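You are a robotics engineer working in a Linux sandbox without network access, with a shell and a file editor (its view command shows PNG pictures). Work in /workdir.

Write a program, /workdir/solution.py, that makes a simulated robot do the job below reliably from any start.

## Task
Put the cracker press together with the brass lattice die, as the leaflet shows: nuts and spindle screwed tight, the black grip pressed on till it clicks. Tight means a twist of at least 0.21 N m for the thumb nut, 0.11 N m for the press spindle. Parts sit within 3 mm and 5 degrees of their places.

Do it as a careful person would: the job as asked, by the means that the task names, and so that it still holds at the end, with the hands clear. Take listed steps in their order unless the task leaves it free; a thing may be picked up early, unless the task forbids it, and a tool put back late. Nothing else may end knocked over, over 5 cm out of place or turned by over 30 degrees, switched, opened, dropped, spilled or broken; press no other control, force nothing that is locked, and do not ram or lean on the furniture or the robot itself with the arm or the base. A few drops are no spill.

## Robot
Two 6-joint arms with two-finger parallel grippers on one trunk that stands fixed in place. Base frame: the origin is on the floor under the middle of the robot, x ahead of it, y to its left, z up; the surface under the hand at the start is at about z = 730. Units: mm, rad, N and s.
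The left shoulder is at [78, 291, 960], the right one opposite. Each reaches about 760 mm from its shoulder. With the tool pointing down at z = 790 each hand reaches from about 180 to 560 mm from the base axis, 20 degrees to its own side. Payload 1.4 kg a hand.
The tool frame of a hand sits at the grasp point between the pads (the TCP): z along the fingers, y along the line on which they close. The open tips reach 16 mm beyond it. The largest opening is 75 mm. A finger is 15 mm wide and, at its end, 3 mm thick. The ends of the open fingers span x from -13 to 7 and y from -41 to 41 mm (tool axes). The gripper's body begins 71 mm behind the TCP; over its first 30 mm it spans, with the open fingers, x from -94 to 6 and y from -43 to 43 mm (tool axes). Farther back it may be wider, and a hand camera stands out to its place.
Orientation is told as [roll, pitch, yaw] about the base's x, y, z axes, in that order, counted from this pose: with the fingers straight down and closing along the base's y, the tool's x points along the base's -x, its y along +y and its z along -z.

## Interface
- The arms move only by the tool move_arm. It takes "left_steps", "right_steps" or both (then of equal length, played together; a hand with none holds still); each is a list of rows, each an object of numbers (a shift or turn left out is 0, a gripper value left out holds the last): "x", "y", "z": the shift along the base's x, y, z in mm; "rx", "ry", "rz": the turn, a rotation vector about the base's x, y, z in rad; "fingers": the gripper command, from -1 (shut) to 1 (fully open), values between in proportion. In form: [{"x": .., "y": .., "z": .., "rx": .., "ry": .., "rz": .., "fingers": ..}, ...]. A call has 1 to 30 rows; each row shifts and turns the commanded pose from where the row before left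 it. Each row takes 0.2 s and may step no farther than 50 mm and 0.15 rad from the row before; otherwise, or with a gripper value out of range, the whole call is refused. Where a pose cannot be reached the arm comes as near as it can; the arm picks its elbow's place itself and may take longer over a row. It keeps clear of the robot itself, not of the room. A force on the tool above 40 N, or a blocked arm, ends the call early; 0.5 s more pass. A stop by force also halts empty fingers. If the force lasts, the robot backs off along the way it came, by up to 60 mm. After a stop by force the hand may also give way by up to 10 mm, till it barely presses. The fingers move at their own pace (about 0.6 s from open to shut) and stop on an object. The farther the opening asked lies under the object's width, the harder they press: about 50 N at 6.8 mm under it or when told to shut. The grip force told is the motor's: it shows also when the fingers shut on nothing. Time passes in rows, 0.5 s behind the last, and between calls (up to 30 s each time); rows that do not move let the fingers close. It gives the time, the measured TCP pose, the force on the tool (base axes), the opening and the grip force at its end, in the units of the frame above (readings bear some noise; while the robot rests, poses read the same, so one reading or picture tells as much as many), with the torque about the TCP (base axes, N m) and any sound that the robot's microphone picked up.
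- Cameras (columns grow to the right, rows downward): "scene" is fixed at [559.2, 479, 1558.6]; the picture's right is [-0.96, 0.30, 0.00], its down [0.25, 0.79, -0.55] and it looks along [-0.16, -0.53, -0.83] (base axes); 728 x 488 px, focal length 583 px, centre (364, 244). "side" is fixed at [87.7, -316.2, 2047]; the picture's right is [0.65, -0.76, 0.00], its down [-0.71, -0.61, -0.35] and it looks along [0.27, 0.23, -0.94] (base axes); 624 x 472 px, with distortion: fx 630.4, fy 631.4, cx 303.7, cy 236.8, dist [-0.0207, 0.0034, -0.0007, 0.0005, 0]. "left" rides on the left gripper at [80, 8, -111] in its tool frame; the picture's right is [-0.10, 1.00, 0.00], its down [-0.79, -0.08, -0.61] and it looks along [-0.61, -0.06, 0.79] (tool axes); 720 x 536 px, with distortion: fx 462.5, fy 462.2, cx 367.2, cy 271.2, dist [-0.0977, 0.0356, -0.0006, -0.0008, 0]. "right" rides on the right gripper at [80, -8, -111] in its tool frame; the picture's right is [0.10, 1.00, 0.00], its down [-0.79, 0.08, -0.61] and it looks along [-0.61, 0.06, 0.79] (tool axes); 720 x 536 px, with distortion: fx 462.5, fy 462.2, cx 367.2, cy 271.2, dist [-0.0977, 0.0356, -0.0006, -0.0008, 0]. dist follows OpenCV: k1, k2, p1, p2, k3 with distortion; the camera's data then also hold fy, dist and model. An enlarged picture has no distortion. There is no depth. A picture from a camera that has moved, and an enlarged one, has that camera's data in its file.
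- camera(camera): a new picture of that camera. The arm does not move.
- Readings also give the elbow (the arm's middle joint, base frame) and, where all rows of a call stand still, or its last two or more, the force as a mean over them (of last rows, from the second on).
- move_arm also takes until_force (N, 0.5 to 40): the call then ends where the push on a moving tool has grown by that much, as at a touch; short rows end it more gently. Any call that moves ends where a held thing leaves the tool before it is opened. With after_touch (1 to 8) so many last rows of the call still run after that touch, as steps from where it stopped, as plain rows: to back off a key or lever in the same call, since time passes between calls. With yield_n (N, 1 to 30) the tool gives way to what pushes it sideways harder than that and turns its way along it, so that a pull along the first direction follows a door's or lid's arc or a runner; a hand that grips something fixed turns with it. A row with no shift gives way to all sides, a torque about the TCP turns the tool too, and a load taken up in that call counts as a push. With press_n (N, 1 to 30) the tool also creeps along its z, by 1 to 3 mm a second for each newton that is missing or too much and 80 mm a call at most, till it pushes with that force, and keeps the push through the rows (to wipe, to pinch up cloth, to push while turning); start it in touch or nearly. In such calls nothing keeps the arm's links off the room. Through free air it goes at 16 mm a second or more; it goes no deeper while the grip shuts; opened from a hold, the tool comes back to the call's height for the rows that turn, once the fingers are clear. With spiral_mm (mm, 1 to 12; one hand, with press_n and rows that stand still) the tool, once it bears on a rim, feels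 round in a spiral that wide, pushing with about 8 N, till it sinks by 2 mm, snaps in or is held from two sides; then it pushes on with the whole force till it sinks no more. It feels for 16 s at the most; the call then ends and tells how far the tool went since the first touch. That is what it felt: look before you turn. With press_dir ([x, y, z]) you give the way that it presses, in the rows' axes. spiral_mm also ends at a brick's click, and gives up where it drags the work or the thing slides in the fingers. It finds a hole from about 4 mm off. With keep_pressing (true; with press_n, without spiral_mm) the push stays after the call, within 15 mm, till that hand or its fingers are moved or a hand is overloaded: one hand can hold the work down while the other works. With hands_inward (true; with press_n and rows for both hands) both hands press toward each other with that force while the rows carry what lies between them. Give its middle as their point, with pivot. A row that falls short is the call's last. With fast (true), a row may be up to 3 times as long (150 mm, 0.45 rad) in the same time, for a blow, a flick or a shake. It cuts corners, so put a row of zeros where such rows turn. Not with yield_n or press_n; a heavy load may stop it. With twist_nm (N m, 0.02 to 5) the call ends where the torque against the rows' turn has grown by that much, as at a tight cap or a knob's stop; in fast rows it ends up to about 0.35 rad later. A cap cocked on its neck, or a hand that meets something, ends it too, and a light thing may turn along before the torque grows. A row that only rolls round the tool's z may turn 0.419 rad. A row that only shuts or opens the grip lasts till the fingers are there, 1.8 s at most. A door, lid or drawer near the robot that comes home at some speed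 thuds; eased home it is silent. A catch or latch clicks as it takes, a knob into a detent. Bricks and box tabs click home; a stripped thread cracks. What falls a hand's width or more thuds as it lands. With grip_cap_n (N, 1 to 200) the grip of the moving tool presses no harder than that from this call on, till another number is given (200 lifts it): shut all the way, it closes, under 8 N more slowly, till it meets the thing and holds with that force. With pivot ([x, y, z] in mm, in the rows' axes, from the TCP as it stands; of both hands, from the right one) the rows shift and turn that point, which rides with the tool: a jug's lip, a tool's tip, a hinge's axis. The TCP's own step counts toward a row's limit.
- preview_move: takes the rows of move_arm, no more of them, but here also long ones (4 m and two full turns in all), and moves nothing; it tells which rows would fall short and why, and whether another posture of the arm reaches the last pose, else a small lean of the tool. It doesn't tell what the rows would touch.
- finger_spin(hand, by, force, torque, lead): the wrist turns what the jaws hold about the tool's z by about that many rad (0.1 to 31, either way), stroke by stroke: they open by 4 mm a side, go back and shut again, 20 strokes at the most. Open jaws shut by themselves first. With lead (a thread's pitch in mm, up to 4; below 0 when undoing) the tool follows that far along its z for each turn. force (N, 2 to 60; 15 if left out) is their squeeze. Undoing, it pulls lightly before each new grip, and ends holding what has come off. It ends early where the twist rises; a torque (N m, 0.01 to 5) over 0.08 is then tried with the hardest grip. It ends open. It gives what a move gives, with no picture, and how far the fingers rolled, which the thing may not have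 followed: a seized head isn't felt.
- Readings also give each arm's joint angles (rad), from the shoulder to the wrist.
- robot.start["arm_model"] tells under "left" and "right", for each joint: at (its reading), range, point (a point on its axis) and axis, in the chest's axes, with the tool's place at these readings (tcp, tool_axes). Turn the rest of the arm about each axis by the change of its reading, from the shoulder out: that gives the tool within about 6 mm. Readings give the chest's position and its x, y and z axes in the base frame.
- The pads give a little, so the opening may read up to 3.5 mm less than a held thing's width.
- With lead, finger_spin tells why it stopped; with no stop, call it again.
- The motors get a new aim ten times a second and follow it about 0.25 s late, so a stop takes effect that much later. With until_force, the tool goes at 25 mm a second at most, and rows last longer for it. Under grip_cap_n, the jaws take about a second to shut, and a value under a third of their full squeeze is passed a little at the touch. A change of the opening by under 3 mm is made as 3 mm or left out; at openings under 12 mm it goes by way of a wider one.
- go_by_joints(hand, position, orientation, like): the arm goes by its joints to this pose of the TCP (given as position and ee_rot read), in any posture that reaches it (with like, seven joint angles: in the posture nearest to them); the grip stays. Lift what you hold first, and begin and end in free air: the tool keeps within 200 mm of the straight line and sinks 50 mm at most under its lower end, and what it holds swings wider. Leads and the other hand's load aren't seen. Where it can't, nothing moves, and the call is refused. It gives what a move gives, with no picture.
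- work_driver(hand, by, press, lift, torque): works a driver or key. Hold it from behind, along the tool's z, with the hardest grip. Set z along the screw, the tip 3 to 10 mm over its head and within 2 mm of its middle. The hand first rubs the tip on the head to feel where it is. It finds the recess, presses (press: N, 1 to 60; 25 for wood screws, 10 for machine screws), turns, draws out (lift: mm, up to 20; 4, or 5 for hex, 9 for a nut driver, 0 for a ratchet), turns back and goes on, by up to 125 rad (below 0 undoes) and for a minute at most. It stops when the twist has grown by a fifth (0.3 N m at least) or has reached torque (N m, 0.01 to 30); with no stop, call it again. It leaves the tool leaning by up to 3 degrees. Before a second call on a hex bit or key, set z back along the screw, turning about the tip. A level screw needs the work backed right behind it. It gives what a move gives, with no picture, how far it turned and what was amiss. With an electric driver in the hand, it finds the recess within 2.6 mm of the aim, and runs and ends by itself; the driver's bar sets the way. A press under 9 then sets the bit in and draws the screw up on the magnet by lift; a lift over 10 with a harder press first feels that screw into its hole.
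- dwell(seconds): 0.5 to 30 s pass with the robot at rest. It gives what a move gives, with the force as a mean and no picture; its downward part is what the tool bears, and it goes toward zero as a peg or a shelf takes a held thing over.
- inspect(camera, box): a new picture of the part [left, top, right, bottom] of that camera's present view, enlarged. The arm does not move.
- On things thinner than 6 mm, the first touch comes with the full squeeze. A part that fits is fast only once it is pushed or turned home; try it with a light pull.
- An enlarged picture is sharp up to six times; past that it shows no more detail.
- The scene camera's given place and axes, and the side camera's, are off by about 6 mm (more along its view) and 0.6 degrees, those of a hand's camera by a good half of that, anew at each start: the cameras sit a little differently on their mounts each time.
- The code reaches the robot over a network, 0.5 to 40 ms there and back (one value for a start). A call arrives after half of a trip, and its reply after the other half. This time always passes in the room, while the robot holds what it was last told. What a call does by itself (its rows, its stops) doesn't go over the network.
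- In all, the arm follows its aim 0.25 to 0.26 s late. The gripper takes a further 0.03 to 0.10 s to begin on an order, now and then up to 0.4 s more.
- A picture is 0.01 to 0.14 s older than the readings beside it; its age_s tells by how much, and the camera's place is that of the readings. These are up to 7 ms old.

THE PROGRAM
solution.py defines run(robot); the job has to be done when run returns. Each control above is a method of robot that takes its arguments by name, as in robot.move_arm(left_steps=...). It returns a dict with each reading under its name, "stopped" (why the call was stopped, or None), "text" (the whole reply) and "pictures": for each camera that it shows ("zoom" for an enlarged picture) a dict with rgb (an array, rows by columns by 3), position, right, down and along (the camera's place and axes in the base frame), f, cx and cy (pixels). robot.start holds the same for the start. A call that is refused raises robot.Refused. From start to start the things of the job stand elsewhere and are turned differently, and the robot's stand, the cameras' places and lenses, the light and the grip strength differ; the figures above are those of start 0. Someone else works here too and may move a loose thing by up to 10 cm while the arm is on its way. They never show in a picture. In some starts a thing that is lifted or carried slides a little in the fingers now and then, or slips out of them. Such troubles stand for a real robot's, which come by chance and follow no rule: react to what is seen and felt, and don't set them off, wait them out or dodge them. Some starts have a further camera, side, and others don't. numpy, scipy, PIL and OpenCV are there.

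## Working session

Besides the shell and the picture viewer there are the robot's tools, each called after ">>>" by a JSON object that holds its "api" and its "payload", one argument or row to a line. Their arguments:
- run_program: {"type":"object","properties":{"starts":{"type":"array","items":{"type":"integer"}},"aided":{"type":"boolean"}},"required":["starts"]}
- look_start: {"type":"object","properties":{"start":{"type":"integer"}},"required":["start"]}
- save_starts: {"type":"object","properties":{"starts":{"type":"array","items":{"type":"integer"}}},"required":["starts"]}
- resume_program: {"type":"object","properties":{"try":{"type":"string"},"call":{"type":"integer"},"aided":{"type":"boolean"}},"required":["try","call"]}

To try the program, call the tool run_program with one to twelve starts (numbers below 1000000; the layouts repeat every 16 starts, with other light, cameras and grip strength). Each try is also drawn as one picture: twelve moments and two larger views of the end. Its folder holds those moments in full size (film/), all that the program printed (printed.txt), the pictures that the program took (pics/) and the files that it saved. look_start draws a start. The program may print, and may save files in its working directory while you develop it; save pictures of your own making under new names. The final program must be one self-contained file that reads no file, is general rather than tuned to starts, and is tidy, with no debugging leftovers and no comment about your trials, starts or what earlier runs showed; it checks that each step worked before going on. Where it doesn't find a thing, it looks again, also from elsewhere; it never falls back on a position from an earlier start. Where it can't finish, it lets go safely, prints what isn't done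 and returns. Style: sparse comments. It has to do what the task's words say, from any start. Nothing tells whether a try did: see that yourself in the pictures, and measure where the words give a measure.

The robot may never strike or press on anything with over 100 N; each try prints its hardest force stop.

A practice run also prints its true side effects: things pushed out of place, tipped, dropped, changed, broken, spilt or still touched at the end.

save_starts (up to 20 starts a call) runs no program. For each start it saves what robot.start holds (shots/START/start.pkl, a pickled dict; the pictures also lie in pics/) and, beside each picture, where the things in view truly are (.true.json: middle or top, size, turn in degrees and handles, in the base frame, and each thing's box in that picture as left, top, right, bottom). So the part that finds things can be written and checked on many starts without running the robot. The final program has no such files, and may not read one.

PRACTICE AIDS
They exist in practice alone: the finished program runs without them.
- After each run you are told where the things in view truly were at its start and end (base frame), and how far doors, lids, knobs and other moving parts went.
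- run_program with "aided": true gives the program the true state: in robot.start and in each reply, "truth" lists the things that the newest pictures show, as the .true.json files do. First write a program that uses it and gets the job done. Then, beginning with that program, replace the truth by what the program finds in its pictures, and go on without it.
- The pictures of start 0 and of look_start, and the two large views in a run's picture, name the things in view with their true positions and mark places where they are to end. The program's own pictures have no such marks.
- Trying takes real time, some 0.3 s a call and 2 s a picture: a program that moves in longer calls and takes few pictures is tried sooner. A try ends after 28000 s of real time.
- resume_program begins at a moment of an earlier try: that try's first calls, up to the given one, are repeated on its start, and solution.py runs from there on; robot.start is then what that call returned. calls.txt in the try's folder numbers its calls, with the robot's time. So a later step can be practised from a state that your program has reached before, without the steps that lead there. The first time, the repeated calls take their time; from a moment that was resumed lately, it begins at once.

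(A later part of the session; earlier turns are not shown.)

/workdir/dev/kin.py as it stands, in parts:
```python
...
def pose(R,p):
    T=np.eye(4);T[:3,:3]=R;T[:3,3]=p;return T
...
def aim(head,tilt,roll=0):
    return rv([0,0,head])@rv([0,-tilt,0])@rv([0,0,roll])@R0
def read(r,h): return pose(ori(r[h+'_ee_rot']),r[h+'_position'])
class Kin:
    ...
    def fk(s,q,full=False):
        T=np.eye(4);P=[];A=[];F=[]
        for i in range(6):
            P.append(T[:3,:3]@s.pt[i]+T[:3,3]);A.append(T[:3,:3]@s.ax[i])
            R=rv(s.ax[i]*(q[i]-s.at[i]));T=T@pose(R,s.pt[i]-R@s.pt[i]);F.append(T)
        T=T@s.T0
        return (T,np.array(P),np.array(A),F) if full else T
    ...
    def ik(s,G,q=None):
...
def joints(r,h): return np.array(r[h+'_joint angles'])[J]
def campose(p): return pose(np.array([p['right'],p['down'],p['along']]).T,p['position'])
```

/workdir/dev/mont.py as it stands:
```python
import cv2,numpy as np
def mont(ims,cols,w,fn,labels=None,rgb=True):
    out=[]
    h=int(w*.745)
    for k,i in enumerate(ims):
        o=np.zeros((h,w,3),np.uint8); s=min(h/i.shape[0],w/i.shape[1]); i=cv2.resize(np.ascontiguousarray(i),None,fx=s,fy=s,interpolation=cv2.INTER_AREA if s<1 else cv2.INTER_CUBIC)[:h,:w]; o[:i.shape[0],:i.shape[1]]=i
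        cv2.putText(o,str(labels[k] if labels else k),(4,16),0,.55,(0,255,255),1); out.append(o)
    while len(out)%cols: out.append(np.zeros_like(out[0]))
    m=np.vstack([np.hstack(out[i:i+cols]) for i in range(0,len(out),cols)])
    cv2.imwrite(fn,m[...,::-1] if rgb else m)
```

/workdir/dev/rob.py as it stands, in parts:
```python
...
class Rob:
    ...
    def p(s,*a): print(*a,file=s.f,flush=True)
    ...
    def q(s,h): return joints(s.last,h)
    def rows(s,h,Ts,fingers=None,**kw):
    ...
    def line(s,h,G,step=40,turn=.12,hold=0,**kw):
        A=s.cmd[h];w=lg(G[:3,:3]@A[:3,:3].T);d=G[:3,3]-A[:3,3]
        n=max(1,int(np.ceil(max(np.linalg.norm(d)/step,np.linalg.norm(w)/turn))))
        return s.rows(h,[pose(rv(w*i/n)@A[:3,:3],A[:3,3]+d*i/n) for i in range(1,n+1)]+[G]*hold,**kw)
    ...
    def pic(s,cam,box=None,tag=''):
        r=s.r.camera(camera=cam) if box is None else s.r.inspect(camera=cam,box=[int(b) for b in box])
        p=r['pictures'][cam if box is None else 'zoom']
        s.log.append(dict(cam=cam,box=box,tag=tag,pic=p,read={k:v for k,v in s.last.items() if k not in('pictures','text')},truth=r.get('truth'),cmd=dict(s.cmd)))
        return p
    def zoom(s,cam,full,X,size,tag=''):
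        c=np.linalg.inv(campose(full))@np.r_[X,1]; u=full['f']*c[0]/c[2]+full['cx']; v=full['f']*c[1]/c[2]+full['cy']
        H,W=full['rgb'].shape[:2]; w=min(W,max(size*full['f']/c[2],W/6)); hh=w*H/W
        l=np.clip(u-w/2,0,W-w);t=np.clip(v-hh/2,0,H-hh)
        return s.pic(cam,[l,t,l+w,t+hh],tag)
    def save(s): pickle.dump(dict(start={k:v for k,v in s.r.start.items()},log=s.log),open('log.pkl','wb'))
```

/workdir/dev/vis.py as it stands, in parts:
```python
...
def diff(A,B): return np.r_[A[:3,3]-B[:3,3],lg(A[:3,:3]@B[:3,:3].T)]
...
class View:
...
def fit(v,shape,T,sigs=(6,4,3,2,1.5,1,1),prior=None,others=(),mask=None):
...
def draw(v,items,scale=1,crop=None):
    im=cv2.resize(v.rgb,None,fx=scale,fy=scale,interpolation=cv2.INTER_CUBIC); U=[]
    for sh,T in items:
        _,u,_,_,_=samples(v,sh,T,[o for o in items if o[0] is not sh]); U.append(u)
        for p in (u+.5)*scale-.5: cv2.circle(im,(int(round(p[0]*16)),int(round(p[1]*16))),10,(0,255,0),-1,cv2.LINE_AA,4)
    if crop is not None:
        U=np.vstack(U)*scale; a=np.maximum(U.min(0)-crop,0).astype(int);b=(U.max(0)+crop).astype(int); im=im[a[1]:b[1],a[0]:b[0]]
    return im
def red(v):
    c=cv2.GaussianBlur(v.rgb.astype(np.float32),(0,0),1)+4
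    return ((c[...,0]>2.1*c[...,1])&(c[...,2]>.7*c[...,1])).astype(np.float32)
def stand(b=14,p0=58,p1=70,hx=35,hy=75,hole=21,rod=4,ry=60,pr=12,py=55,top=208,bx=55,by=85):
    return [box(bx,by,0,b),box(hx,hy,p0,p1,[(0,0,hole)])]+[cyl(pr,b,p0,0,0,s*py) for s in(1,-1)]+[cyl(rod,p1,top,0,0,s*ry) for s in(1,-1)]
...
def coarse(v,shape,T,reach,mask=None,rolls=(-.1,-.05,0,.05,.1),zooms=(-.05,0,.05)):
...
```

```bash
cd /workdir; cat > solution.py <<'E'
import sys; sys.path.insert(0,'/workdir/dev')
from rob import *
def run(robot):
    R=Rob(robot); h='right'; k=R.k[h]
    G=pose(aim(0.2,0.6),[390,-60,900])
    R.line(h,pose(aim(0.2,0.6),[330,-60,1000]));R.line(h,G)
    q0=k.ik(G,R.q(h))[0]; s=np.array([1,1,1,1,1,1.])
    for sg in(1,-1,1,-1):
      for n in(1,6):
        R.rows(h,[k.fk(q0-sg*s*.03)]*2)
        R.rows(h,[k.fk(q0-sg*s*.03*(1-i/n)) for i in range(1,n+1)]); R.p('band',sg,n,(R.q(h)-q0)*1000,R.last[h+'_wrist_force'])
    b=np.array([5,6,6,8,8,8.])/1000
    for name,amps,rep in(('a',np.linspace(2.5,.8,10),1),('b',np.linspace(1.8,.6,8),2),('c',np.linspace(4,1,14),1)):
        for i in range(5):
            H=G.copy();H[:3,3]+=np.random.default_rng(i).normal(size=3)*15; R.line(h,H)
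            R.rows(h,[G]+[k.fk(q0+b*a*(-1)**j) for j,a in enumerate(amps) for _ in range(rep)]+[G])
            T=R.T(h);R.p(name,T[:3,3]-G[:3,3],(R.q(h)-q0)*1000,R.last[h+'_wrist_force'])
E
```

```text
(no output)
```

>>> {"api": "run_program", "payload": {
  "starts": [8]
}}

```text
start 8: the program ran to its end; ended at 86 s after 48 calls; force stops 0; side effects: none; picture: runs/008_start8/film.png
truly, at the start (base frame, mm): lattice die middle [355.0, -20.0, 759.0], turned -107.0 degrees; sealing ring middle [338.0, 108.0, 746.0], turned 75.0 degrees; press barrel middle [463.0, 265.0, 782.0], turned -131.0 degrees; piston middle [469.0, 150.0, 767.0], turned -180.0 degrees; barrel collar middle [587.0, 231.0, 749.0], turned -160.0 degrees; press yoke middle [573.0, -28.0, 748.0], turned 87.0 degrees; thumb nut middle [531.0, -158.0, 749.0], turned -38.0 degrees; thumb nut middle [579.0, -208.0, 749.0], turned -176.0 degrees; press spindle middle [537.0, -262.0, 756.0], turned -59.0 degrees; hand grip middle [464.0, -290.0, 757.0], turned -45.0 degrees; press stand middle [485.0, -25.0, 847.0], turned -90.0 degrees; star die middle [350.0, 215.0, 759.0], turned -90.0 degrees; plywood work board middle [570.0, -25.0, 747.0], turned -90.0 degrees
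truly, at the end (base frame, mm): lattice die middle [355.0, -20.0, 759.0], turned -107.0 degrees; sealing ring middle [338.0, 108.0, 746.0], turned 75.0 degrees; press barrel middle [463.0, 265.0, 782.0], turned -131.0 degrees; piston middle [469.0, 150.0, 767.0], turned -180.0 degrees; barrel collar middle [587.0, 231.0, 749.0], turned -160.0 degrees; press yoke middle [573.0, -28.0, 748.0], turned 87.0 degrees; thumb nut middle [531.0, -158.0, 749.0], turned -38.0 degrees; thumb nut middle [579.0, -208.0, 749.0], turned -176.0 degrees; press spindle middle [537.0, -262.0, 756.0], turned -59.0 degrees; hand grip middle [464.0, -290.0, 757.0], turned -45.0 degrees; press stand middle [485.0, -25.0, 847.0], turned -90.0 degrees; plywood work board middle [570.0, -25.0, 747.0], turned -90.0 degrees; star die middle [350.0, 215.0, 759.0], turned -90.0 degrees; leaflet middle [734.0, -25.0, 875.0], turned -90.0 degrees
```

```bash
cd /workdir; d=$(ls -d runs/* | tail -1); cat $d/log.txt
```

```text
band 1 1 [-15.24  -1.96 -11.71  -3.45  -9.88 -12.24] [1.1, 1.0, 1.6]
band 1 6 [-5.24 -4.96 -4.71 -3.45 -9.88 -3.24] [-0.5, -1.6, 1.0]
band -1 1 [-0.24  3.04  9.29  5.55  2.12  1.76] [3.4, 2.5, -0.3]
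band -1 6 [ 5.76  9.04 -2.71 10.55  7.12  8.76] [-0.2, 1.1, -2.0]
band 1 1 [ -1.24   3.04 -13.71  -3.45  -1.88  -1.24] [-4.4, -5.0, -1.1]
band 1 6 [-7.24 -6.96  2.29 -5.45 -6.88 -1.24] [-2.7, -0.7, -0.8]
band -1 1 [-7.24 12.04  9.29 -6.45 -2.88 -3.24] [0.1, -0.1, -2.0]
band -1 6 [1.76 9.04 0.29 5.55 0.12 1.76] [-0.1, -0.3, -0.6]
a [-0.5 -1.7 -1.5] [-3.24 -3.96 11.29 -6.45 -2.88 -1.24] [1.7, 2.2, 1.7]
a [ 0.2 -0.6  0.8] [-3.24 -4.96  4.29 -1.45 -4.88  0.76] [2.9, 3.5, -0.2]
a [ 1.5 -1.2 -1.6] [-7.24  3.04  2.29 -6.45 -4.88 -3.24] [-4.4, -3.7, -1.6]
a [-1.9 -1.1 -0.9] [-1.24 -4.96  9.29 -3.45 -6.88  0.76] [-2.0, -2.2, -1.3]
a [ 0.1 -0.8  0.1] [-3.24 -4.96  5.29 -5.45 -4.88  0.76] [0.0, -1.4, 0.4]
b [-1.6  0.5  0.9] [-0.24 -6.96  5.29 -3.45 -6.88 -1.24] [-5.2, -6.1, -1.5]
b [-0.4  1.2  1. ] [-0.24  0.04 -2.71  1.55 -4.88  0.76] [4.8, 4.6, 0.8]
b [ 0.  -1.7 -0.9] [-5.24 -1.96  4.29 -3.45 -2.88 -3.24] [4.0, 3.3, -0.3]
b [ 1.  -1.6  0. ] [ -5.24  -4.96   7.29 -10.45   0.12  -1.24] [4.4, 3.5, 0.1]
b [-1.3 -0.7 -0.2] [-1.24 -4.96  7.29 -3.45 -4.88  0.76] [3.9, 2.0, 0.5]
c [-1.  -1.8 -1.5] [-5.24 -3.96  9.29 -3.45 -6.88 -1.24] [2.5, 2.0, -0.6]
c [ 1.2 -1.8 -1.6] [ -8.24   0.04   7.29 -12.45  -8.88  -6.24] [1.7, 1.4, -0.1]
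c [-0.3 -1.6  0.7] [-5.24 -4.96  5.29 -1.45 -6.88 -5.24] [4.5, 4.1, -0.6]
c [ 0.6 -1.5  0.7] [-7.24 -4.96  4.29 -3.45 -6.88 -3.24] [-2.2, -1.7, -0.4]
c [-0.9 -3.8  0.4] [ -8.24 -10.96   9.29   1.55  -6.88  -3.24] [2.7, 2.0, -0.6]
```

```bash
cd /workdir; cat > tmp/t5.py <<'E'
import sys,copy; sys.path.insert(0,'dev')
from vis import *; from mont import *
np.set_printoptions(precision=2,suppress=True,linewidth=170)
L=pickle.load(open('runs/007_start8/log.pkl','rb'))['log']
S=pose(np.eye(3),[485,-25,742])
par=dict(b=11,p0=60,p1=72,hx=39,hy=80,hole=21,rod=4,ry=62,pr=13,py=62,top=209.5,bx=55,by=85)
vs=[View(l['pic']) for l in L]
m=cv2.dilate((np.median([v.rgb.max(2) for v in vs],0)<60).astype(np.uint8),np.ones((7,7))).astype(np.float32)
sh=stand(**par); v=vs[0]
T,q=coarse(v,sh[:4],S,140,m)
w=copy.copy(v); w.img=cv2.GaussianBlur(red(v),(0,0),1)[...,None].repeat(3,2)*40
T=fit(w,sh[:4],T,sigs=(16,12,10,8,6,4,3),mask=m)[0]
T,sc,_=fit(v,sh,T,mask=m); print(sc)
cv2.imwrite('tmp/a.png',draw(v,[(sh,T)],2)[...,::-1])
U=pose(np.eye(3),[0,0,72])
for l,v in list(zip(L,vs))[::2]:
    T1,sc,_=fit(v,sh,T,mask=m,sigs=(4,3,2,1.5,1,1)); d=diff(T1@U,T@U); print(round(sc,2),d[:3],np.degrees(d[3:]),np.array(l['read']['right_position'])-[390,-60,900],l['read']['chest position'])
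E
time python3 tmp/t5.py
```

```text
0.7123838663101196
0.71 [ 0.  0. -0.] [ 0. -0.  0.] [2.5 2.3 1.6] [-0.1, -0.0, 960.1]
0.72 [ 0.07 -0.11  0.58] [ 0.01 -0.01 -0.  ] [2.4 1.7 1.5] [-0.1, -0.0, 960.1]
0.71 [ 0.13 -0.21  0.48] [-0.01 -0.   -0.01] [2.6 1.3 0.9] [-0.1, -0.0, 960.1]
0.72 [0.06 0.   0.21] [ 0.   -0.03  0.01] [2.3 1.4 0.7] [-0.1, -0.0, 960.1]
0.69 [-0.02  0.56  0.9 ] [ 0.05 -0.01  0.06] [ 0.1  0.3 -1. ] [-0.1, -0.0, 960.1]
0.7 [0.39 0.08 0.57] [-0.01  0.   -0.04] [ 0.4 -0.2 -1.3] [-0.1, -0.0, 960.1]
0.7 [0.21 0.28 0.53] [-0.01 -0.   -0.  ] [ 0.3  0.1 -1.3] [-0.1, -0.0, 960.1]
0.65 [-0.56  1.37  0.3 ] [-0.29  0.   -0.15] [-0.2  1.2 -1.1] [-0.1, -0.0, 960.1]
0.71 [-0.6   0.97  0.35] [ 0.05 -0.01  0.17] [ 0.6  1.4 -0.3] [-0.1, -0.0, 960.1]
0.67 [ 0.31 -0.25  0.53] [-0.03  0.01 -0.06] [-0.1 -1.  -1.7] [-0.1, -0.0, 960.1]
0.68 [-0.06  0.84  0.47] [-0.04  0.01  0.04] [-0.6 -0.2 -1.7] [-0.1, -0.0, 960.1]
0.7 [-0.1   0.95  0.58] [-0.02  0.01  0.05] [-0.6 -0.1 -1.5] [-0.1, -0.0, 960.1]
0.67 [0.05 0.8  0.56] [-0.06 -0.    0.02] [-0.8 -0.5 -1.6] [-0.1, -0.0, 960.1]
0.68 [0.01 0.79 0.51] [-0.04  0.    0.05] [-0.7 -0.5 -1.6] [-0.1, -0.0, 960.1]
0.68 [-0.06  0.83  0.42] [-0.05  0.01  0.03] [-0.7 -0.4 -1.6] [-0.1, -0.0, 960.1]
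0.69 [0.07 0.22 0.26] [-0.04 -0.03 -0.04] [ 1.5 -0.8  1.8] [-0.1, -0.0, 960.1]
0.52 [-1.12  1.13  0.84] [-0.67 -0.06 -0.65] [ 0.1 -0.9 -1.9] [-0.1, -0.0, 960.1]
0.71 [ 0.49 -0.48  0.31] [-0.06 -0.02 -0.06] [ 0.9 -0.1  2.8] [-0.1, -0.0, 960.1]
real	0m1.895s
user	0m1.774s
sys	0m0.233s
```

View /workdir/tmp/a.png

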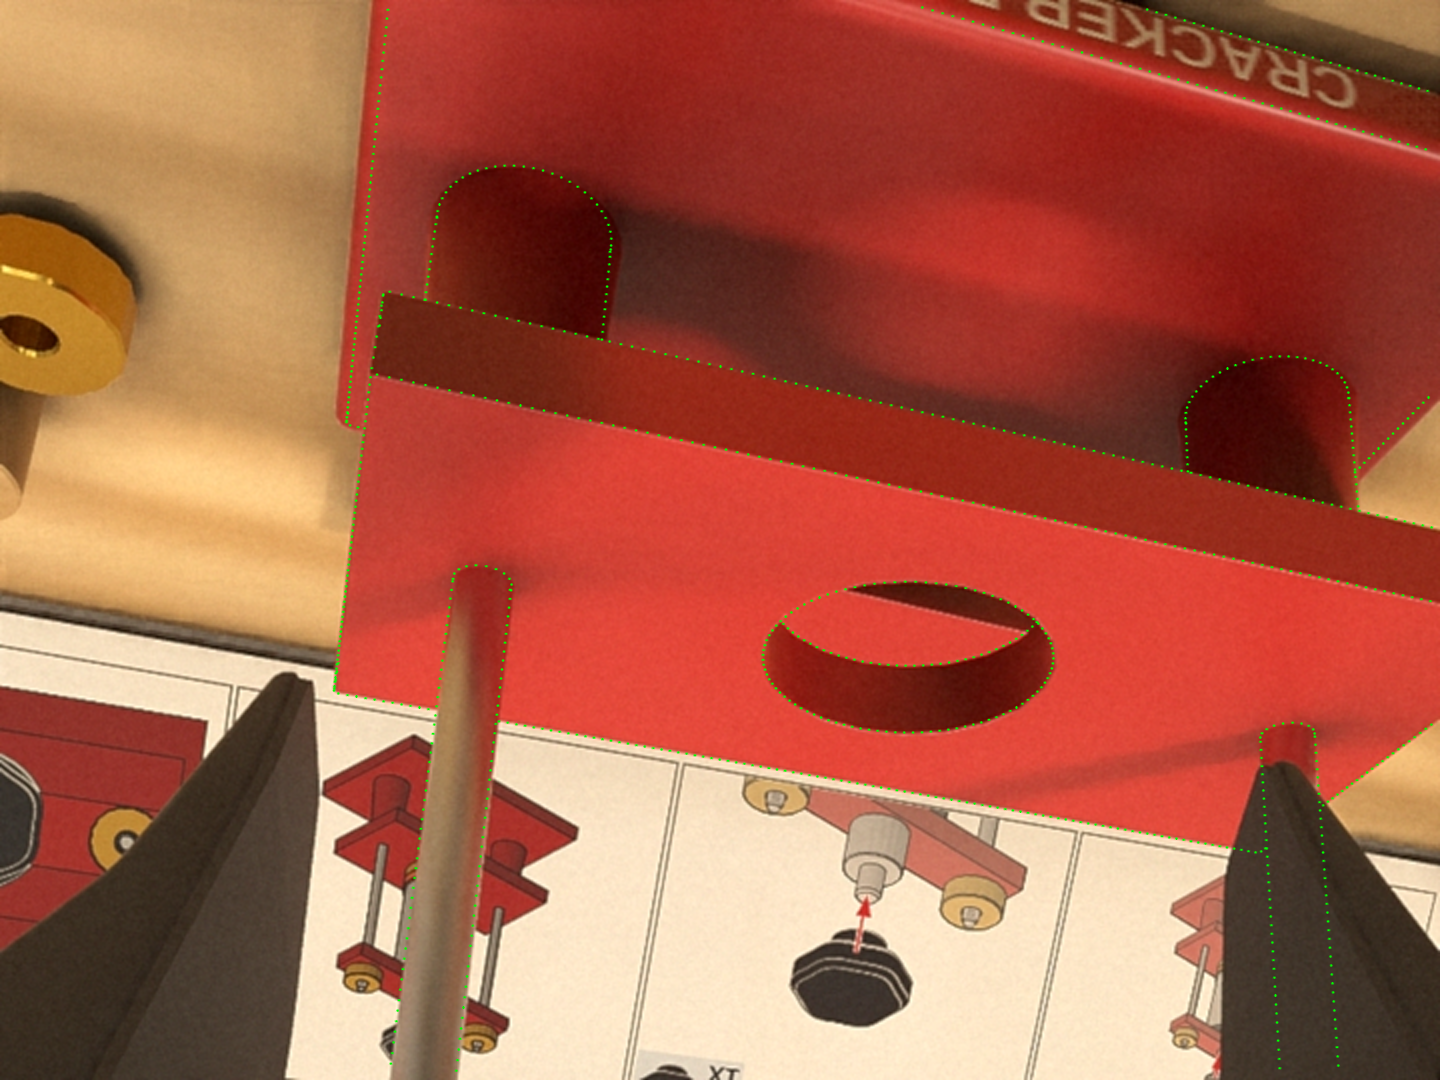

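```bash
cd /workdir; cat > dev/geo.py <<'E'
import copy

import cv2
import numpy as np
from numpy.linalg import inv, norm
from scipy.spatial import ConvexHull
from scipy.spatial.transform import Rotation

# ---------------------------------------------------------------- poses

DOWN = np.diag([-1.0, 1.0, -1.0])
UP = np.array([0.0, 0.0, 1.0])
rad = np.radians


def turn(v):
    return cv2.Rodrigues(np.asarray(v, float))[0]


def rotvec(R):
    return Rotation.from_matrix(R).as_rotvec()


def pose(R=None, p=(0, 0, 0)):
    T = np.eye(4)
    if R is not None:
        T[:3, :3] = R
    T[:3, 3] = p
    return T


def shift(x=0.0, y=0.0, z=0.0):
    return pose(None, (x, y, z))


def spin(angle):
    return pose(turn(angle * UP))


def apply(T, X):
    return np.asarray(X, float) @ T[:3, :3].T + T[:3, 3]


def nudge(T, d):
    return pose(turn(d[3:]) @ T[:3, :3], T[:3, 3] + d[:3])


def diff(A, B):
    return np.r_[A[:3, 3] - B[:3, 3], rotvec(A[:3, :3] @ B[:3, :3].T)]


def squared(T):
    u, _, v = np.linalg.svd(T[:3, :3])
    return pose(u @ v, T[:3, 3])


def between(a, b):
    """The smallest rotation that takes direction a to direction b."""
    w = np.cross(a, b)
    return turn(w / (norm(w) + 1e-12) * np.arctan2(norm(w), np.dot(a, b)))


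def aim(heading, tilt):
    """Tool axes: fingers closing level, tilted from straight down toward the heading."""
    return turn(heading * UP) @ turn([0, -tilt, 0]) @ DOWN


def lean(T):
    return np.arccos(np.clip(T[2, 2], -1, 1))


def wrap(a, period=2 * np.pi):
    return (a + period / 2) % period - period / 2


def spread(*sigmas):
    return np.diag(np.square(np.array(sigmas, float)))


# ---------------------------------------------------------------- shapes


class Solid:
    """A convex body (cylinder about z, or polytope) with bores along z, and the edges it shows."""

    def __init__(self, points, lines=(), circle=None, holes=(), opaque=True):
        self.points = np.array(points, float)
        self.lines, self.circle, self.holes, self.opaque = list(lines), circle, holes, opaque
        self.z = self.points[:, 2].min(), self.points[:, 2].max()
        if circle:
            self.planes = np.array([[0, 0, -1, self.z[0]], [0, 0, 1, -self.z[1]]])
        elif opaque:
            self.planes = np.unique(ConvexHull(self.points).equations.round(5), axis=0)

    def blocks(self, P, D, far, skin):
        along = D @ self.planes[:, :3].T
        t = -(P @ self.planes[:, :3].T + self.planes[:, 3] + skin) / np.where(abs(along) < 1e-9, 1e-9, along)
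        a = np.maximum(np.where(along <= -1e-9, t, 0).max(1), 0)
        b = np.minimum(np.where(along > -1e-9, t, 1e9).min(1), far)
        if self.circle:
            lo, hi = tube_span(P, D, *self.circle[:2], self.circle[2] - skin)
            a, b = np.maximum(a, lo), np.minimum(b, hi)
        hit = b > a
        for x, y, r in self.holes:
            lo, hi = tube_span(P, D, x, y, r + skin)
            hit &= (lo > a) | (hi < b)
        return hit

    def distance(self, P):
        d = (P @ self.planes[:, :3].T + self.planes[:, 3]).max(1)
        if self.circle:
            e = np.hypot(P[:, 0] - self.circle[0], P[:, 1] - self.circle[1]) - self.circle[2]
            d = np.where((d > 0) & (e > 0), np.hypot(d, e), np.maximum(d, e))
        return d


def tube_span(P, D, x, y, r):
    o = P[:, :2] - (x, y)
    a, b = (D[:, :2] ** 2).sum(1) + 1e-12, (o * D[:, :2]).sum(1)
    q = b * b - a * ((o * o).sum(1) - r * r)
    w = np.sqrt(np.maximum(q, 0))
    return np.where(q > 0, (-b - w) / a, 1e9), np.where(q > 0, (-b + w) / a, -1e9)


def ring_points(r, z, n, x=0.0, y=0.0, phase=0.0):
    t = phase + np.arange(n) * 2 * np.pi / n
    return np.c_[x + r * np.cos(t), y + r * np.sin(t), np.full(n, z)]


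def disc(r, z0, z1, bore=0.0, x=0.0, y=0.0):
    points = np.vstack([ring_points(r, z, 16, x, y) for z in (z0, z1)])
    return Solid(points, circle=(x, y, r), holes=[(x, y, bore)] if bore else [])


def prism(corners, z0, z1, holes=()):
    low, top = ([(*c[:2], z) for c in corners] for z in (z0, z1))
    lines = [(f[i - 1], f[i]) for f in (low, top) for i in range(len(f))] + list(zip(low, top))
    return Solid(low + top, lines, holes=holes)


def slab(hx, hy, z0, z1, holes=(), x=0.0, y=0.0):
    return prism([(x + hx, y + hy), (x - hx, y + hy), (x - hx, y - hy), (x + hx, y - hy)], z0, z1, holes)


def wire(points):
    return Solid(points, zip(points[:-1], points[1:]), opaque=False)


def outline(shape, eye, density, counts=None):
    """Points and tangents on the edges that a shape may show to the eye."""
    P, D = [], []

    def count(length, least):
        return counts[len(P)] if counts else max(least, int(length * density))

    for s in shape:
        lines, circles = list(s.lines), list(s.holes)
        if s.circle:
            x, y, r = s.circle
            circles.append(s.circle)
            mid = np.arctan2(eye[1] - y, eye[0] - x)
            half = np.arccos(r / max(r, np.hypot(eye[0] - x, eye[1] - y)))
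            lines += [[(x + r * np.cos(t), y + r * np.sin(t), z) for z in s.z] for t in (mid - half, mid + half)]
        for a, b in np.array(lines, float).reshape(-1, 2, 3):
            n = count(norm(b - a), 1)
            P.append(a + np.outer((np.arange(n) + 0.5) / n, b - a))
            D.append(np.tile((b - a) / norm(b - a), (n, 1)))
        for x, y, r in circles:
            for z in s.z:
                n = count(2 * np.pi * r, 12)
                P.append(ring_points(r, z, n, x, y))
                D.append(ring_points(1, 0, n, phase=np.pi / 2))
    return np.vstack(P), np.vstack(D), [len(p) for p in P]


def hidden(shape, T, X, eye, skin):
    P = apply(inv(T), X)
    D = apply(inv(T), eye) - P
    far = norm(D, axis=1)
    out = np.zeros(len(P), bool)
    for s in shape:
        if s.opaque:
            out |= s.blocks(P, D / far[:, None], far, skin)
    return out


def finger_edges(gap):
    outer = [(7, 3.9, 11), (7, 5.2, 4), (7, 6.5, -4), (7, 10.4, -18.3), (7, 15.2, -30), (7, 19.4, -40.3)]
    inner = [(3, 0, 16), (-3, 0, 16), (-5.6, 0, 14.4), (-19.7, 0, -0.2), (-32.8, 0.6, -15.2)]
    return [wire([(x, s * (gap / 2 + y), z) for x, y, z in line]) for s in (1, -1) for line in (outer, inner)]


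def hand_shape(gap):
    tip = [(x, y, z) for z, t, xs in ((16, 3.3, (5, -4)), (11, 4, (7, -9)), (-5, 6.7, (7, -24))) for x in xs for y in (0, t)]
    mid = [(x, y, z) for z, t, xs in ((-5, 6.7, (7, -24)), (-42, 20.5, (7, -59))) for x in xs for y in (0, t)]
    root = [(x, y, z) for z, t, xs in ((-42, 20.5, (7, -59)), (-55, 25, (7, -94)), (-68, 25, (7, -94))) for x in xs
            for y in (0, t if x > -70 else 16)]
    fingers = [Solid([(x, s * (gap / 2 + y), z) for x, y, z in piece]) for piece in (tip, mid, root) for s in (1, -1)]
    return fingers + [slab(50, 43, -88, -60, x=-44), disc(30, -180, -88, x=-44)]


# ---------------------------------------------------------------- pictures


class View:
    def __init__(self, picture, T=None):
        self.rgb = picture["rgb"]
        self.h, self.w = self.rgb.shape[:2]
        axes = np.array([picture[k] for k in ("right", "down", "along")]).T
        self.T = squared(pose(axes, picture["position"])) if T is None else T
        self.f = np.array([picture["f"], picture.get("fy", picture["f"])])
        self.c = np.array([picture["cx"], picture["cy"]]) - 0.5
        self.dist = np.array(picture.get("dist", np.zeros(5)), float)
        self.tone = cv2.GaussianBlur(16 * np.sqrt(self.rgb.astype(np.float32) + 8), (0, 0), 0.7)
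        self.covers = []

    @property
    def eye(self):
        return self.T[:3, 3]

    def pixel(self, X):
        C = (np.asarray(X) - self.eye) @ self.T[:3, :3]
        x, y = (np.clip(C[..., i] / np.maximum(C[..., 2], 1), -1.5, 1.5) for i in (0, 1))
        k1, k2, p1, p2, k3 = self.dist
        r = x * x + y * y
        g = 1 + r * (k1 + r * (k2 + r * k3))
        return np.stack([x * g + 2 * p1 * x * y + p2 * (r + 2 * x * x),
                         y * g + p1 * (r + 2 * y * y) + 2 * p2 * x * y], -1) * self.f + self.c

    def ray(self, uv):
        K = np.array([[self.f[0], 0, self.c[0]], [0, self.f[1], self.c[1]], [0, 0, 1]])
        n = cv2.undistortPoints(np.asarray(uv, float).reshape(-1, 1, 2), K, self.dist).reshape(-1, 2)
        return np.c_[n, np.ones(len(n))] @ self.T[:3, :3].T

    def on_level(self, uv, z):
        d = self.ray(uv)
        return self.eye + d * ((z - self.eye[2]) / d[:, 2])[:, None]

    def inside(self, uv, margin=3):
        return (uv > margin).all(-1) & (uv < (self.w - 1 - margin, self.h - 1 - margin)).all(-1)

    def showing(self, mask):
        """The same view with a mask in place of the picture."""
        v = copy.copy(self)
        v.tone = 50 * cv2.GaussianBlur(mask.astype(np.float32), (0, 0), 1)[..., None].repeat(3, 2)
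        return v

    def paint(self, shape, T, scale=1.0):
        mask = np.zeros((int(self.h * scale), int(self.w * scale)), np.uint8)
        for s in shape:
            if s.opaque:
                uv = np.round(self.pixel(apply(T, s.points)) * scale * 8).astype(np.int32)
                cv2.fillConvexPoly(mask, cv2.convexHull(uv), 1, 8, 3)
        return mask

    def covered(self):
        mask = np.zeros((self.h, self.w), np.uint8)
        for shape, T in self.covers:
            mask |= self.paint(shape, T)
        return cv2.dilate(mask, np.ones((5, 5)))

    def red(self):
        r, g, b = cv2.split(cv2.GaussianBlur(self.rgb.astype(np.float32), (0, 0), 1) + 4)
        return (r > 2.1 * g) & (b > 0.7 * g)


def sample(image, uv):
    uv = np.asarray(uv, np.float32)
    grid = uv.reshape(-1, uv.shape[-2], 2)
    out = cv2.remap(image, grid[..., 0], grid[..., 1], cv2.INTER_LINEAR, borderMode=cv2.BORDER_REPLICATE)
    return out.reshape(uv.shape[:-1] + image.shape[2:])


def visible_edges(view, shape, T, others=(), step=4.0, full=False):
    eye = apply(inv(T), view.eye)
    P, D, counts = outline(shape, eye, min(2.0, view.f[0] / norm(eye) / step))
    X = apply(T, P)
    uv = view.pixel(X)
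    ok = view.inside(uv)
    ok[ok] = ~hidden(shape, T, X[ok], view.eye, 0.15)
    for other, at in [*others, *view.covers]:
        ok[ok] = ~hidden(other, at, X[ok], view.eye, -0.7)
    t = view.pixel(X[ok] + 0.1 * D[ok] @ T[:3, :3].T) - uv[ok]
    normal = np.c_[-t[:, 1], t[:, 0]] / (norm(t, axis=1)[:, None] + 1e-12)
    return (X[ok], uv[ok], normal, ok, counts) if full else (X[ok], uv[ok], normal)


def nearest_edges(view, uv, normal, sigma):
    """For each point: how far along its normal the likeliest picture edge lies, and how clear it is."""
    reach = int(np.ceil(2.5 * sigma)) + 1
    grid = uv[:, None] + np.arange(-reach - 1, reach + 2)[None, :, None] * normal[:, None]
    side = np.c_[normal[:, 1], -normal[:, 0]][:, None]
    line = sum(sample(view.tone, grid + a * side) for a in (-1.2, 0, 1.2)) / 3
    G = norm(line[:, 2:] - line[:, :-2], axis=2) / 2
    left, mid, right = G[:, :-2], G[:, 1:-1], G[:, 2:]
    peak = (mid >= left) & (mid > right)
    off = np.arange(1 - reach, reach) + peak * 0.5 * (left - right) / np.minimum(left - 2 * mid + right, -1e-6)
    clear = peak * mid ** 2 / (mid ** 2 + 16)
    pick = np.arange(len(uv)), (clear * mid ** 0.3 * np.exp(-0.5 * (off / sigma) ** 2)).argmax(1)
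    return off[pick], clear[pick]


def edge_jacobian(view, X, uv, normal, origin):
    G = np.stack([((view.pixel(X + 0.05 * e) - uv) * normal).sum(1) / 0.05 for e in np.eye(3)], 1)
    return np.c_[G, np.cross(X - origin, G)]


def fit(views, shape, T, cov, sigmas=(4, 3, 2, 1.5, 1, 1), others=(), mean=None):
    """Pull a shape's pose onto the pictures' edges. Gives pose, share of edges found, covariance."""
    mean = T if mean is None else mean
    prior = inv(cov)
    score, H = 0.0, np.zeros((6, 6))
    for sigma in sigmas:
        rows = []
        for v in views:
            X, uv, normal = visible_edges(v, shape, T, others)
            if len(X) >= 6:
                rows.append((edge_jacobian(v, X, uv, normal, T[:3, 3]), *nearest_edges(v, uv, normal, sigma)))
        if not rows:
            return T, 0.0, cov
        A, off, clear = (np.concatenate(c) for c in zip(*rows))
        d, pull = np.zeros(6), prior @ diff(T, mean)
        for _ in range(5):
            w = clear / (1 + ((off - A @ d) / (0.6 * sigma)) ** 2) ** 2 / (2 * sigma ** 2)
            H = (A * w[:, None]).T @ A
            d = np.linalg.solve(H + prior, A.T @ (w * off) - pull)
        T = nudge(T, d)
        score = float(np.sum(clear * (abs(off - A @ d) < 1)) / (len(off) + 8))
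    return T, score, inv(H + prior)
E
cat > dev/tools.py <<'E'
from geo import *
from mont import mont
import pickle
np.set_printoptions(precision=2,suppress=True,linewidth=170)
def draw(v,items,scale=1,crop=None,gamma=1):
    im=cv2.resize((255*(v.rgb/255.)**gamma).astype(np.uint8),None,fx=scale,fy=scale,interpolation=cv2.INTER_CUBIC); U=[]
    for i,(sh,T) in enumerate(items):
        _,u,_=visible_edges(v,sh,T,[o for j,o in enumerate(items) if j!=i],step=7/scale+2); U.append(u)
        for p in (u+.5)*scale-.5: cv2.circle(im,(int(round(p[0]*16)),int(round(p[1]*16))),11,[(0,255,0),(0,200,255),(255,0,255)][i%3],-1,cv2.LINE_AA,4)
    if crop is not None and len(U[0]):
        U=U[0]*scale; a=np.maximum(U.min(0)-crop,0).astype(int);b=(U.max(0)+crop).astype(int); im=im[a[1]:b[1],a[0]:b[0]]
    return im
def bundle(vs,Ts,make,par,free,cov,sigs=(3,2,2,1.5,1,1,1),others=None):
    par=dict(par); T0=list(Ts); Ts=list(Ts); Pi=inv(cov)
    for sig in sigs:
        sh=make(**par); n=len(free); H=np.eye(n)*.3; g=np.zeros(n); keep=[]; res=[]
        for i,(v,T) in enumerate(zip(vs,Ts)):
            X,u,nrm,ok,cnt=visible_edges(v,sh,T,others[i] if others else (),full=True)
            off,w0=nearest_edges(v,u,nrm,sig); A=edge_jacobian(v,X,u,nrm,T[:3,3]); eye=apply(inv(T),v.eye)
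            B=np.stack([((v.pixel(apply(T,outline(make(**{**par,k:par[k]+.02}),eye,1,cnt)[0][ok]))-u)*nrm).sum(1)/.02 for k in free],1)
            w=w0/(1+(off/(.8*sig))**2)**2/sig**2; res.append(np.mean(w0*(np.abs(off)<1)))
            Ha=inv((A*w[:,None]).T@A+Pi); C=(A*w[:,None]).T@B; ga=A.T@(w*off)-Pi@diff(T,T0[i])
            H+=(B*w[:,None]).T@B-C.T@Ha@C; g+=B.T@(w*off)-C.T@Ha@ga; keep.append((Ha,C,ga))
        d=np.linalg.solve(H,g)
        for k,x in zip(free,d): par[k]+=x
        Ts=[nudge(T,Ha@(ga-C@d)) for T,(Ha,C,ga) in zip(Ts,keep)]
    return {k:round(float(x),2) for k,x in par.items()},Ts,np.array(res)
E
cat > tmp/t6.py <<'E'
import sys; sys.path.insert(0,'dev')
from tools import *
from kin import read
ims=[]
for i in range(16):
  s=pickle.load(open(f'shots/{i}/start.pkl','rb'))
  for h in('left','right'):
    v=View(s['pictures'][h]); v.T=inv(read(s,h))@v.T
    sh=finger_edges(75); best=None
    dark=v.showing(cv2.GaussianBlur(v.rgb.max(2),(0,0),1.5)<75)
    cov=spread(8,8,8,.006,.006,.006)
    for a in(-8,0,8):
        T=fit([dark],sh,pose(None,a*v.T[:3,2]),cov,(20,14,10,6,4),mean=np.eye(4))[0]
        c=fit([v],sh,T,cov,mean=np.eye(4))
        if best is None or c[1]>best[1]: best=c
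    T=best[0]; print(i,h,round(best[1],2),-T[:3,3]@v.T[:3,:3],-T[:3,3],np.degrees(rotvec(T[:3,:3])))
    if i<2: ims.append(draw(v,[(sh,T)],2,10,.6))
mont(ims,2,740,'tmp/a.png')
E
time python3 tmp/t6.py
```

```text
0 left 0.64 [-2.5  -2.12 -3.19] [ 3.86 -2.13 -1.23] [ 0.15 -0.13 -0.07]
0 right 0.57 [ 0.35  0.81 -5.53] [ 2.76  0.08 -4.87] [-0.09 -0.17  0.09]
1 left 0.5 [-0.21 -0.08 -7.59] [ 4.72  0.26 -5.94] [-0.09 -0.13  0.02]
1 right 0.56 [ 1.64 -0.27 -3.07] [ 2.25  1.43 -2.26] [-0.11 -0.14  0.07]
2 left 0.5 [-2.14 -2.87  3.67] [ 0.23 -2.13  4.66] [ 0.08 -0.17  0.  ]
2 right 0.59 [-0.08  0.64  3.05] [-2.37  0.15  2.02] [ 0.2  -0.21 -0.11]
3 left 0.65 [-0.36 -3.68  0.93] [ 2.36 -0.13  2.99] [-0.18 -0.21  0.08]
3 right 0.72 [ 0.9   1.81 -0.48] [-1.04  1.01 -1.49] [ 0.17 -0.31 -0.11]
4 left 0.56 [ 2.47 -2.34 -2.59] [ 3.17  2.79 -0.62] [-0.15 -0.18  0.08]
4 right 0.57 [ 2.01 -3.03 -7.2 ] [ 6.96  1.33 -3.84] [ 0.08 -0.15 -0.01]
5 left 0.55 [-0.59 -0.37  3.36] [-1.69 -0.75  2.88] [ 0.1  -0.19 -0.08]
5 right 0.5 [-2.39  1.42  3.06] [-3.22 -2.08  1.55] [ 0.02 -0.18  0.02]
6 left 0.55 [ 2.9  -2.51  3.56] [-0.49  2.86  4.36] [ 0.06 -0.21 -0.02]
6 right 0.54 [0.15 1.58 2.85] [-2.97  0.44  1.28] [-0.09 -0.19  0.05]
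7 left 0.59 [-2.27 -4.59  2.24] [ 2.46 -2.05  4.58] [-0.26 -0.2   0.09]
7 right 0.58 [ 2.39 -0.61 -7.53] [ 5.29  1.88 -5.58] [ 0.22 -0.12 -0.11]
8 left 0.64 [ 2.27 -2.85 -5.11] [ 5.13  2.78 -2.3 ] [ 0.05 -0.11 -0.03]
8 right 0.65 [-2.79  0.32  5.04] [-3.59 -2.45  3.8 ] [-0.09 -0.3   0.05]
9 left 0.49 [-4.1  0.7  2.3] [-1.54 -4.27  1.38] [ 0.   -0.21 -0.04]
9 right 0.61 [ 0.32 -1.88  1.68] [0.49 0.27 2.48] [ 0.22 -0.18 -0.14]
10 left 0.65 [-3.31 -1.87  6.94] [-2.43 -3.57  6.64] [ 0.19 -0.22 -0.1 ]
10 right 0.65 [-0.73  3.57  4.07] [-5.35 -0.21  1.04] [-0.08 -0.25  0.07]
11 left 0.51 [-0.77 -0.41  2.26] [-0.98 -0.86  2.04] [-0.24 -0.16  0.14]
11 right 0.64 [ 1.94 -0.78  2.75] [-0.87  2.03  2.66] [ 0.1  -0.21 -0.05]
12 left 0.65 [ 1.89 -2.2  -2.59] [ 3.12  2.21 -0.69] [ 0.29 -0.21 -0.14]
12 right 0.57 [-2.22  3.24 -4.05] [-0.29 -2.2  -5.19] [ 0.16 -0.2  -0.1 ]
13 left 0.51 [ 1.32 -6.37  2.52] [3.34 1.64 5.9 ] [-0.04 -0.1  -0.03]
13 right 0.59 [ 0.14 -0.58  0.19] [0.35 0.1  0.5 ] [-0.06 -0.17  0.05]
14 left 0.54 [ 2.29 -2.87  0.17] [1.94 2.49 1.89] [-0.01 -0.2  -0.01]
14 right 0.47 [ -0.86   2.   -10.09] [ 4.48 -1.31 -9.2 ] [-0.01 -0.12 -0.01]
15 left 0.57 [2.42 0.99 0.24] [-1.16  2.32 -0.42] [ 0.1  -0.17 -0.05]
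15 right 0.57 [ 0.15 -1.67 -8.89] [ 6.74 -0.5  -6.01] [ 0.03 -0.15 -0.02]
real	0m2.603s
user	0m2.591s
sys	0m0.143s
```

```bash
cd /workdir; df -h . | tail -1; cat > tmp/t7.py <<'E'
import sys; sys.path.insert(0,'dev')
from tools import *
from kin import read,Kin,joints
from scipy.optimize import least_squares
D=pickle.load(open('runs/004_start8/log.pkl','rb'));L=D['log'][:52]
S=shift(485,-25,742)
_,Ts,res=pickle.load(open('tmp/ba.pkl','rb'))
def stand(b=12,p0=60,p1=72,hx=39,hy=80,hole=21,rod=4,ry=62,pr=13,top=209.5,bx=55,by=85,b0=1):
    return [slab(bx,by,b0,b),slab(hx,hy,p0,p1,[(0,0,hole)])]+[disc(pr,12,p0,y=s*ry) for s in(1,-1)]+[disc(rod,p1,top,y=s*ry) for s in(1,-1)]
par=dict(b=11,p0=60,p1=72,hx=39,hy=80,hole=21,rod=4,ry=62,pr=13,top=209.5,bx=55,by=85,b0=1)
M={'left':shift(5.13,2.78,-2.3),'right':shift(-3.59,-2.45,3.8)}
vs=[View(l['pic']) for l in L]
for v,l in zip(vs,L): v.covers=[(hand_shape(75),read(l['read'],l['cam'])@inv(M[l['cam']]))]
U=shift(z=72)
def grav(k,q):
    T,P,A,F=k.fk(q,True)
    pts=[((P[1]+P[2])/2,1.3,1),((P[2]+P[3])/2,1.,2),(P[3],.4,2),(P[4],.4,3),(apply(T,[-44,0,-130]),1.0,5)]
    return np.array([sum(np.cross(c-P[i],[0,0,-9.81*m])@A[i] for c,m,l in pts if l>=i) for i in range(6)])/1000
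K={h:Kin(D['start'],h) for h in M}
Q=[joints(l['read'],l['cam']) for l in L]; G=[grav(K[l['cam']],q) for l,q in zip(L,Q)]
def pred(x,i):
    h=L[i]['cam'];k=K[h];q=Q[i];T=read(L[i]['read'],h);c=vs[i].T
    Tt=shift(*x[18:21])@k.fk(q+x[:6]+x[12:18]*G[i])@inv(k.fk(q))@T
    cam=Tt@M[h]@inv(T)@c@pose(turn(x[9:12]),x[6:9])
    P=c@inv(cam)@S@U; P[:3,3]=c[:3,3]+(P[:3,3]-c[:3,3])*(1+x[21])
    return P
res=np.array(res);good=res>.66
for it in range(3):
  for h,a in(('right',0),('left',26)):
    idx=[i for i in range(a,a+26) if good[i]]
    def f(x):
        r=[diff(Ts[i]@U,pred(x,i))*[1,1,1,300,300,300] for i in idx]
        return np.r_[np.ravel(r),x[:6]/.05,x[6:9]/.7,x[9:12]/.006,x[12:18]/.01,x[18:21]*.2,x[21]*20]
    o=least_squares(f,np.zeros(22),loss='soft_l1',x_scale=np.r_[[.01]*6,1,1,1,[.01]*9,1,1,1,.01]); r=o.fun[:6*len(idx)].reshape(-1,6)/[1,1,1,5.24,5.24,5.24]
    print(h,len(idx),'rms',r.std(0),'\n  dq',np.degrees(o.x[:6]),'cam',o.x[6:9],np.degrees(o.x[9:12]),'c',np.degrees(o.x[12:18]),o.x[18:21],o.x[21]*100)
    for i in range(a,a+26): Ts[i]=fit([vs[i]],stand(**par),pred(o.x,i)@inv(U),spread(5,5,5,.02,.02,.02),(3,2,1.5,1,1))[0]
  par,Ts,res=bundle(vs,Ts,stand,par,[k for k in par if k not in('ry','p1')],spread(10,10,10,.05,.05,.05),sigs=(1.5,1,1,1)); print(par,res.min(),res.mean()); good=res>.55
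E
time python3 tmp/t7.py
```

```text
/dev/vda        252G  1.8G   80G   3% /
right 19 rms [0.47 0.65 0.76 0.11 0.07 0.1 ] 
  dq [-0.86 -0.11 -0.24  2.6  -1.51  1.1 ] cam [0.3  0.12 0.11] [-0.17 -0.16 -0.39] c [-0.    0.04  0.06  0.45 -0.2  -0.  ] [ 9.46 -1.39  0.09] 2.690938981967324
left 22 rms [0.88 0.85 0.94 0.22 0.14 0.12] 
  dq [-0.34 -0.83 -1.57 -0.01 -1.15  0.84] cam [-0.53  0.12  0.13] [-0.56 -0.01  0.44] c [ 0.    0.08  0.29  0.48 -0.08  0.  ] [ 0.16  0.67 -0.71] 3.3602380718797704
{'b': 11.31, 'p0': 60.27, 'p1': 72.0, 'hx': 39.11, 'hy': 80.27, 'hole': 20.86, 'rod': 3.83, 'ry': 62.0, 'pr': 13.53, 'top': 210.16, 'bx': 55.73, 'by': 86.69, 'b0': 1.42} 0.6866813 0.8267898
right 26 rms [0.57 0.84 0.84 0.12 0.09 0.18] 
  dq [-0.79 -0.37  0.43  2.58 -1.54  1.07] cam [0.23 0.07 0.09] [-0.21 -0.21 -0.38] c [-0.    0.04 -0.01  0.49 -0.17 -0.  ] [11.23 -0.6   0.96] 2.8502539346433164
left 26 rms [0.87 0.91 1.01 0.23 0.13 0.13] 
  dq [-0.33 -0.46 -0.1  -0.25 -1.21  0.87] cam [-0.54  0.19  0.17] [-0.64  0.01  0.48] c [ 0.    0.06  0.04  0.7  -0.19  0.  ] [-0.49  1.85  0.93] 3.2751646447997973
{'b': 11.31, 'p0': 60.27, 'p1': 72.0, 'hx': 39.1, 'hy': 80.28, 'hole': 20.86, 'rod': 3.82, 'ry': 62.0, 'pr': 13.65, 'top': 210.17, 'bx': 55.77, 'by': 86.83, 'b0': 1.44} 0.7160905 0.8300101
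right 26 rms [0.56 0.94 0.8  0.11 0.08 0.16] 
  dq [-0.83 -0.28  0.45  2.52 -1.56  1.14] cam [0.32 0.1  0.1 ] [-0.19 -0.16 -0.44] c [ 0.    0.04 -0.01  0.5  -0.13 -0.  ] [10.88 -0.91  1.35] 2.816439143256735
left 26 rms [0.92 0.84 0.95 0.23 0.13 0.12] 
  dq [-0.29 -0.46  0.03 -0.27 -1.23  0.96] cam [-0.64  0.15  0.12] [-0.65 -0.02  0.54] c [ 0.    0.06  0.01  0.76 -0.12  0.  ] [-0.35  2.42  0.88] 3.186199142506562
{'b': 11.31, 'p0': 60.26, 'p1': 72.0, 'hx': 39.1, 'hy': 80.28, 'hole': 20.86, 'rod': 3.82, 'ry': 62.0, 'pr': 13.67, 'top': 210.13, 'bx': 55.78, 'by': 86.84, 'b0': 1.44} 0.72076523 0.83033204
real	0m27.271s
user	0m27.061s
sys	0m0.377s
```

```bash
cd /workdir; cat > solution.py <<'E'
import sys; sys.path.insert(0,'/workdir/dev')
from rob import *
def run(robot):
    R=Rob(robot)
    tr={}
    for t in robot.start['truth']: tr.setdefault(t['name'],np.array(t['centre']))
    tr['socket']=np.array([570,-185,753.]); tr['rodtop']=np.array([485,-85,940.])
    jobs={'left':[('lattice die',[(-.7,.9,150),(-1.2,.5,170),(-.2,1.25,200)]),('sealing ring',[(-.6,.9,130),(-.2,.35,170)]),('piston',[(-.3,.9,170),(-.3,.4,200),(0.,1.25,230)]),('press barrel',[(-.3,.9,220),(0.3,.4,230),(.5,1.2,230)]),('barrel collar',[(.3,.8,210),(-.1,.5,200),(-.6,1.0,260)]),('press yoke',[(-.9,.55,330)])],
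          'right':[('hand grip',[(0,.9,140),(.3,.4,170),(-.3,1.3,210)]),('press spindle',[(.5,.8,170),(.5,.4,170),(-.4,.8,170)]),('thumb nut',[(.3,.9,170),(.6,.5,200)]),('socket',[(.3,.8,200),(.6,.45,200)]),('press yoke',[(.9,.55,330)]),('rodtop',[(.3,1.4,170),(.7,1.1,170)])]}
    for h,sy in(('right',-1),('left',1)):
        M=np.linalg.inv(read(robot.start,h))@campose(robot.start['pictures'][h]); k=R.k[h]
        for name,vs in jobs[h]:
            for hd,el,dist in vs:
                c=tr[name]; cam=c-dist*np.array([np.sin(el)*np.cos(hd),np.sin(el)*np.sin(hd),-np.cos(el)])
                for dt in(.3,.4,.5,.2):
                    Rr=aim(hd,el-dt); G=pose(Rr,cam-Rr@M[:3,3]); q,e=k.ik(G,R.q(h))
                    if e<.3 and G[2,3]>800: break
                else: R.p('skip',name,hd,el,G[:3,3]); continue
                up=lambda T:pose(aim(0,.5),[min(T[0,3],450),T[1,3],1010])
                R.line(h,up(R.cmd[h])); R.line(h,up(G)); R.line(h,G,hold=2)
                f=R.pic(h,tag=name+' full'); 
                E={'right':[0,-9,8],'left':[-10,13,8]}[h]
                R.zoom(h,f,c-np.array({'right':[5,-9,9],'left':[-8,13,7]}[h]),max(110,[t['size'][0] for t in robot.start['truth'] if t['name']==name][0]*2.2 if name not in('socket','rodtop') else 0),name)
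        R.line(h,up(R.cmd[h])); R.line(h,pose(aim(0,.2),[290,sy*450,1000]))
    R.save()
E
```

```text
(no output)
```

>>> {"api": "run_program", "payload": {
  "starts": [8],
  "aided": true
}}

```text
start 8: the program ran to its end; ended at 124 s after 124 calls; force stops 0; side effects: none; picture: runs/009_start8/film.png
truly, at the start (base frame, mm): lattice die middle [355.0, -20.0, 759.0], turned -107.0 degrees; sealing ring middle [338.0, 108.0, 746.0], turned 75.0 degrees; press barrel middle [463.0, 265.0, 782.0], turned -131.0 degrees; piston middle [469.0, 150.0, 767.0], turned -180.0 degrees; barrel collar middle [587.0, 231.0, 749.0], turned -160.0 degrees; press yoke middle [573.0, -28.0, 748.0], turned 87.0 degrees; thumb nut middle [531.0, -158.0, 749.0], turned -38.0 degrees; thumb nut middle [579.0, -208.0, 749.0], turned -176.0 degrees; press spindle middle [537.0, -262.0, 756.0], turned -59.0 degrees; hand grip middle [464.0, -290.0, 757.0], turned -45.0 degrees; press stand middle [485.0, -25.0, 847.0], turned -90.0 degrees; star die middle [350.0, 215.0, 759.0], turned -90.0 degrees; plywood work board middle [570.0, -25.0, 747.0], turned -90.0 degrees
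truly, at the end (base frame, mm): lattice die middle [355.0, -20.0, 759.0], turned -107.0 degrees; sealing ring middle [338.0, 108.0, 746.0], turned 75.0 degrees; press barrel middle [463.0, 265.0, 782.0], turned -131.0 degrees; piston middle [469.0, 150.0, 767.0], turned -180.0 degrees; barrel collar middle [587.0, 231.0, 749.0], turned -160.0 degrees; press yoke middle [573.0, -28.0, 748.0], turned 87.0 degrees; thumb nut middle [531.0, -158.0, 749.0], turned -38.0 degrees; thumb nut middle [579.0, -208.0, 749.0], turned -176.0 degrees; press spindle middle [537.0, -262.0, 756.0], turned -59.0 degrees; hand grip middle [464.0, -290.0, 757.0], turned -45.0 degrees; orange t-shirt middle [560.0, -478.0, 752.0], its own corners (two of the hem, then the upper outer ends) [[583.0, -529.0, 733.0], [554.0, -474.0, 732.0], [622.0, -446.0, 731.0], [445.0, -522.0, 731.0]], the middle of its top edge [525.0, -433.0, 732.0], 22% lying open; star die middle [350.0, 215.0, 759.0], turned -90.0 degrees; folded teal t-shirt middle [443.0, -777.0, 761.0], turned -89.0 degrees
```

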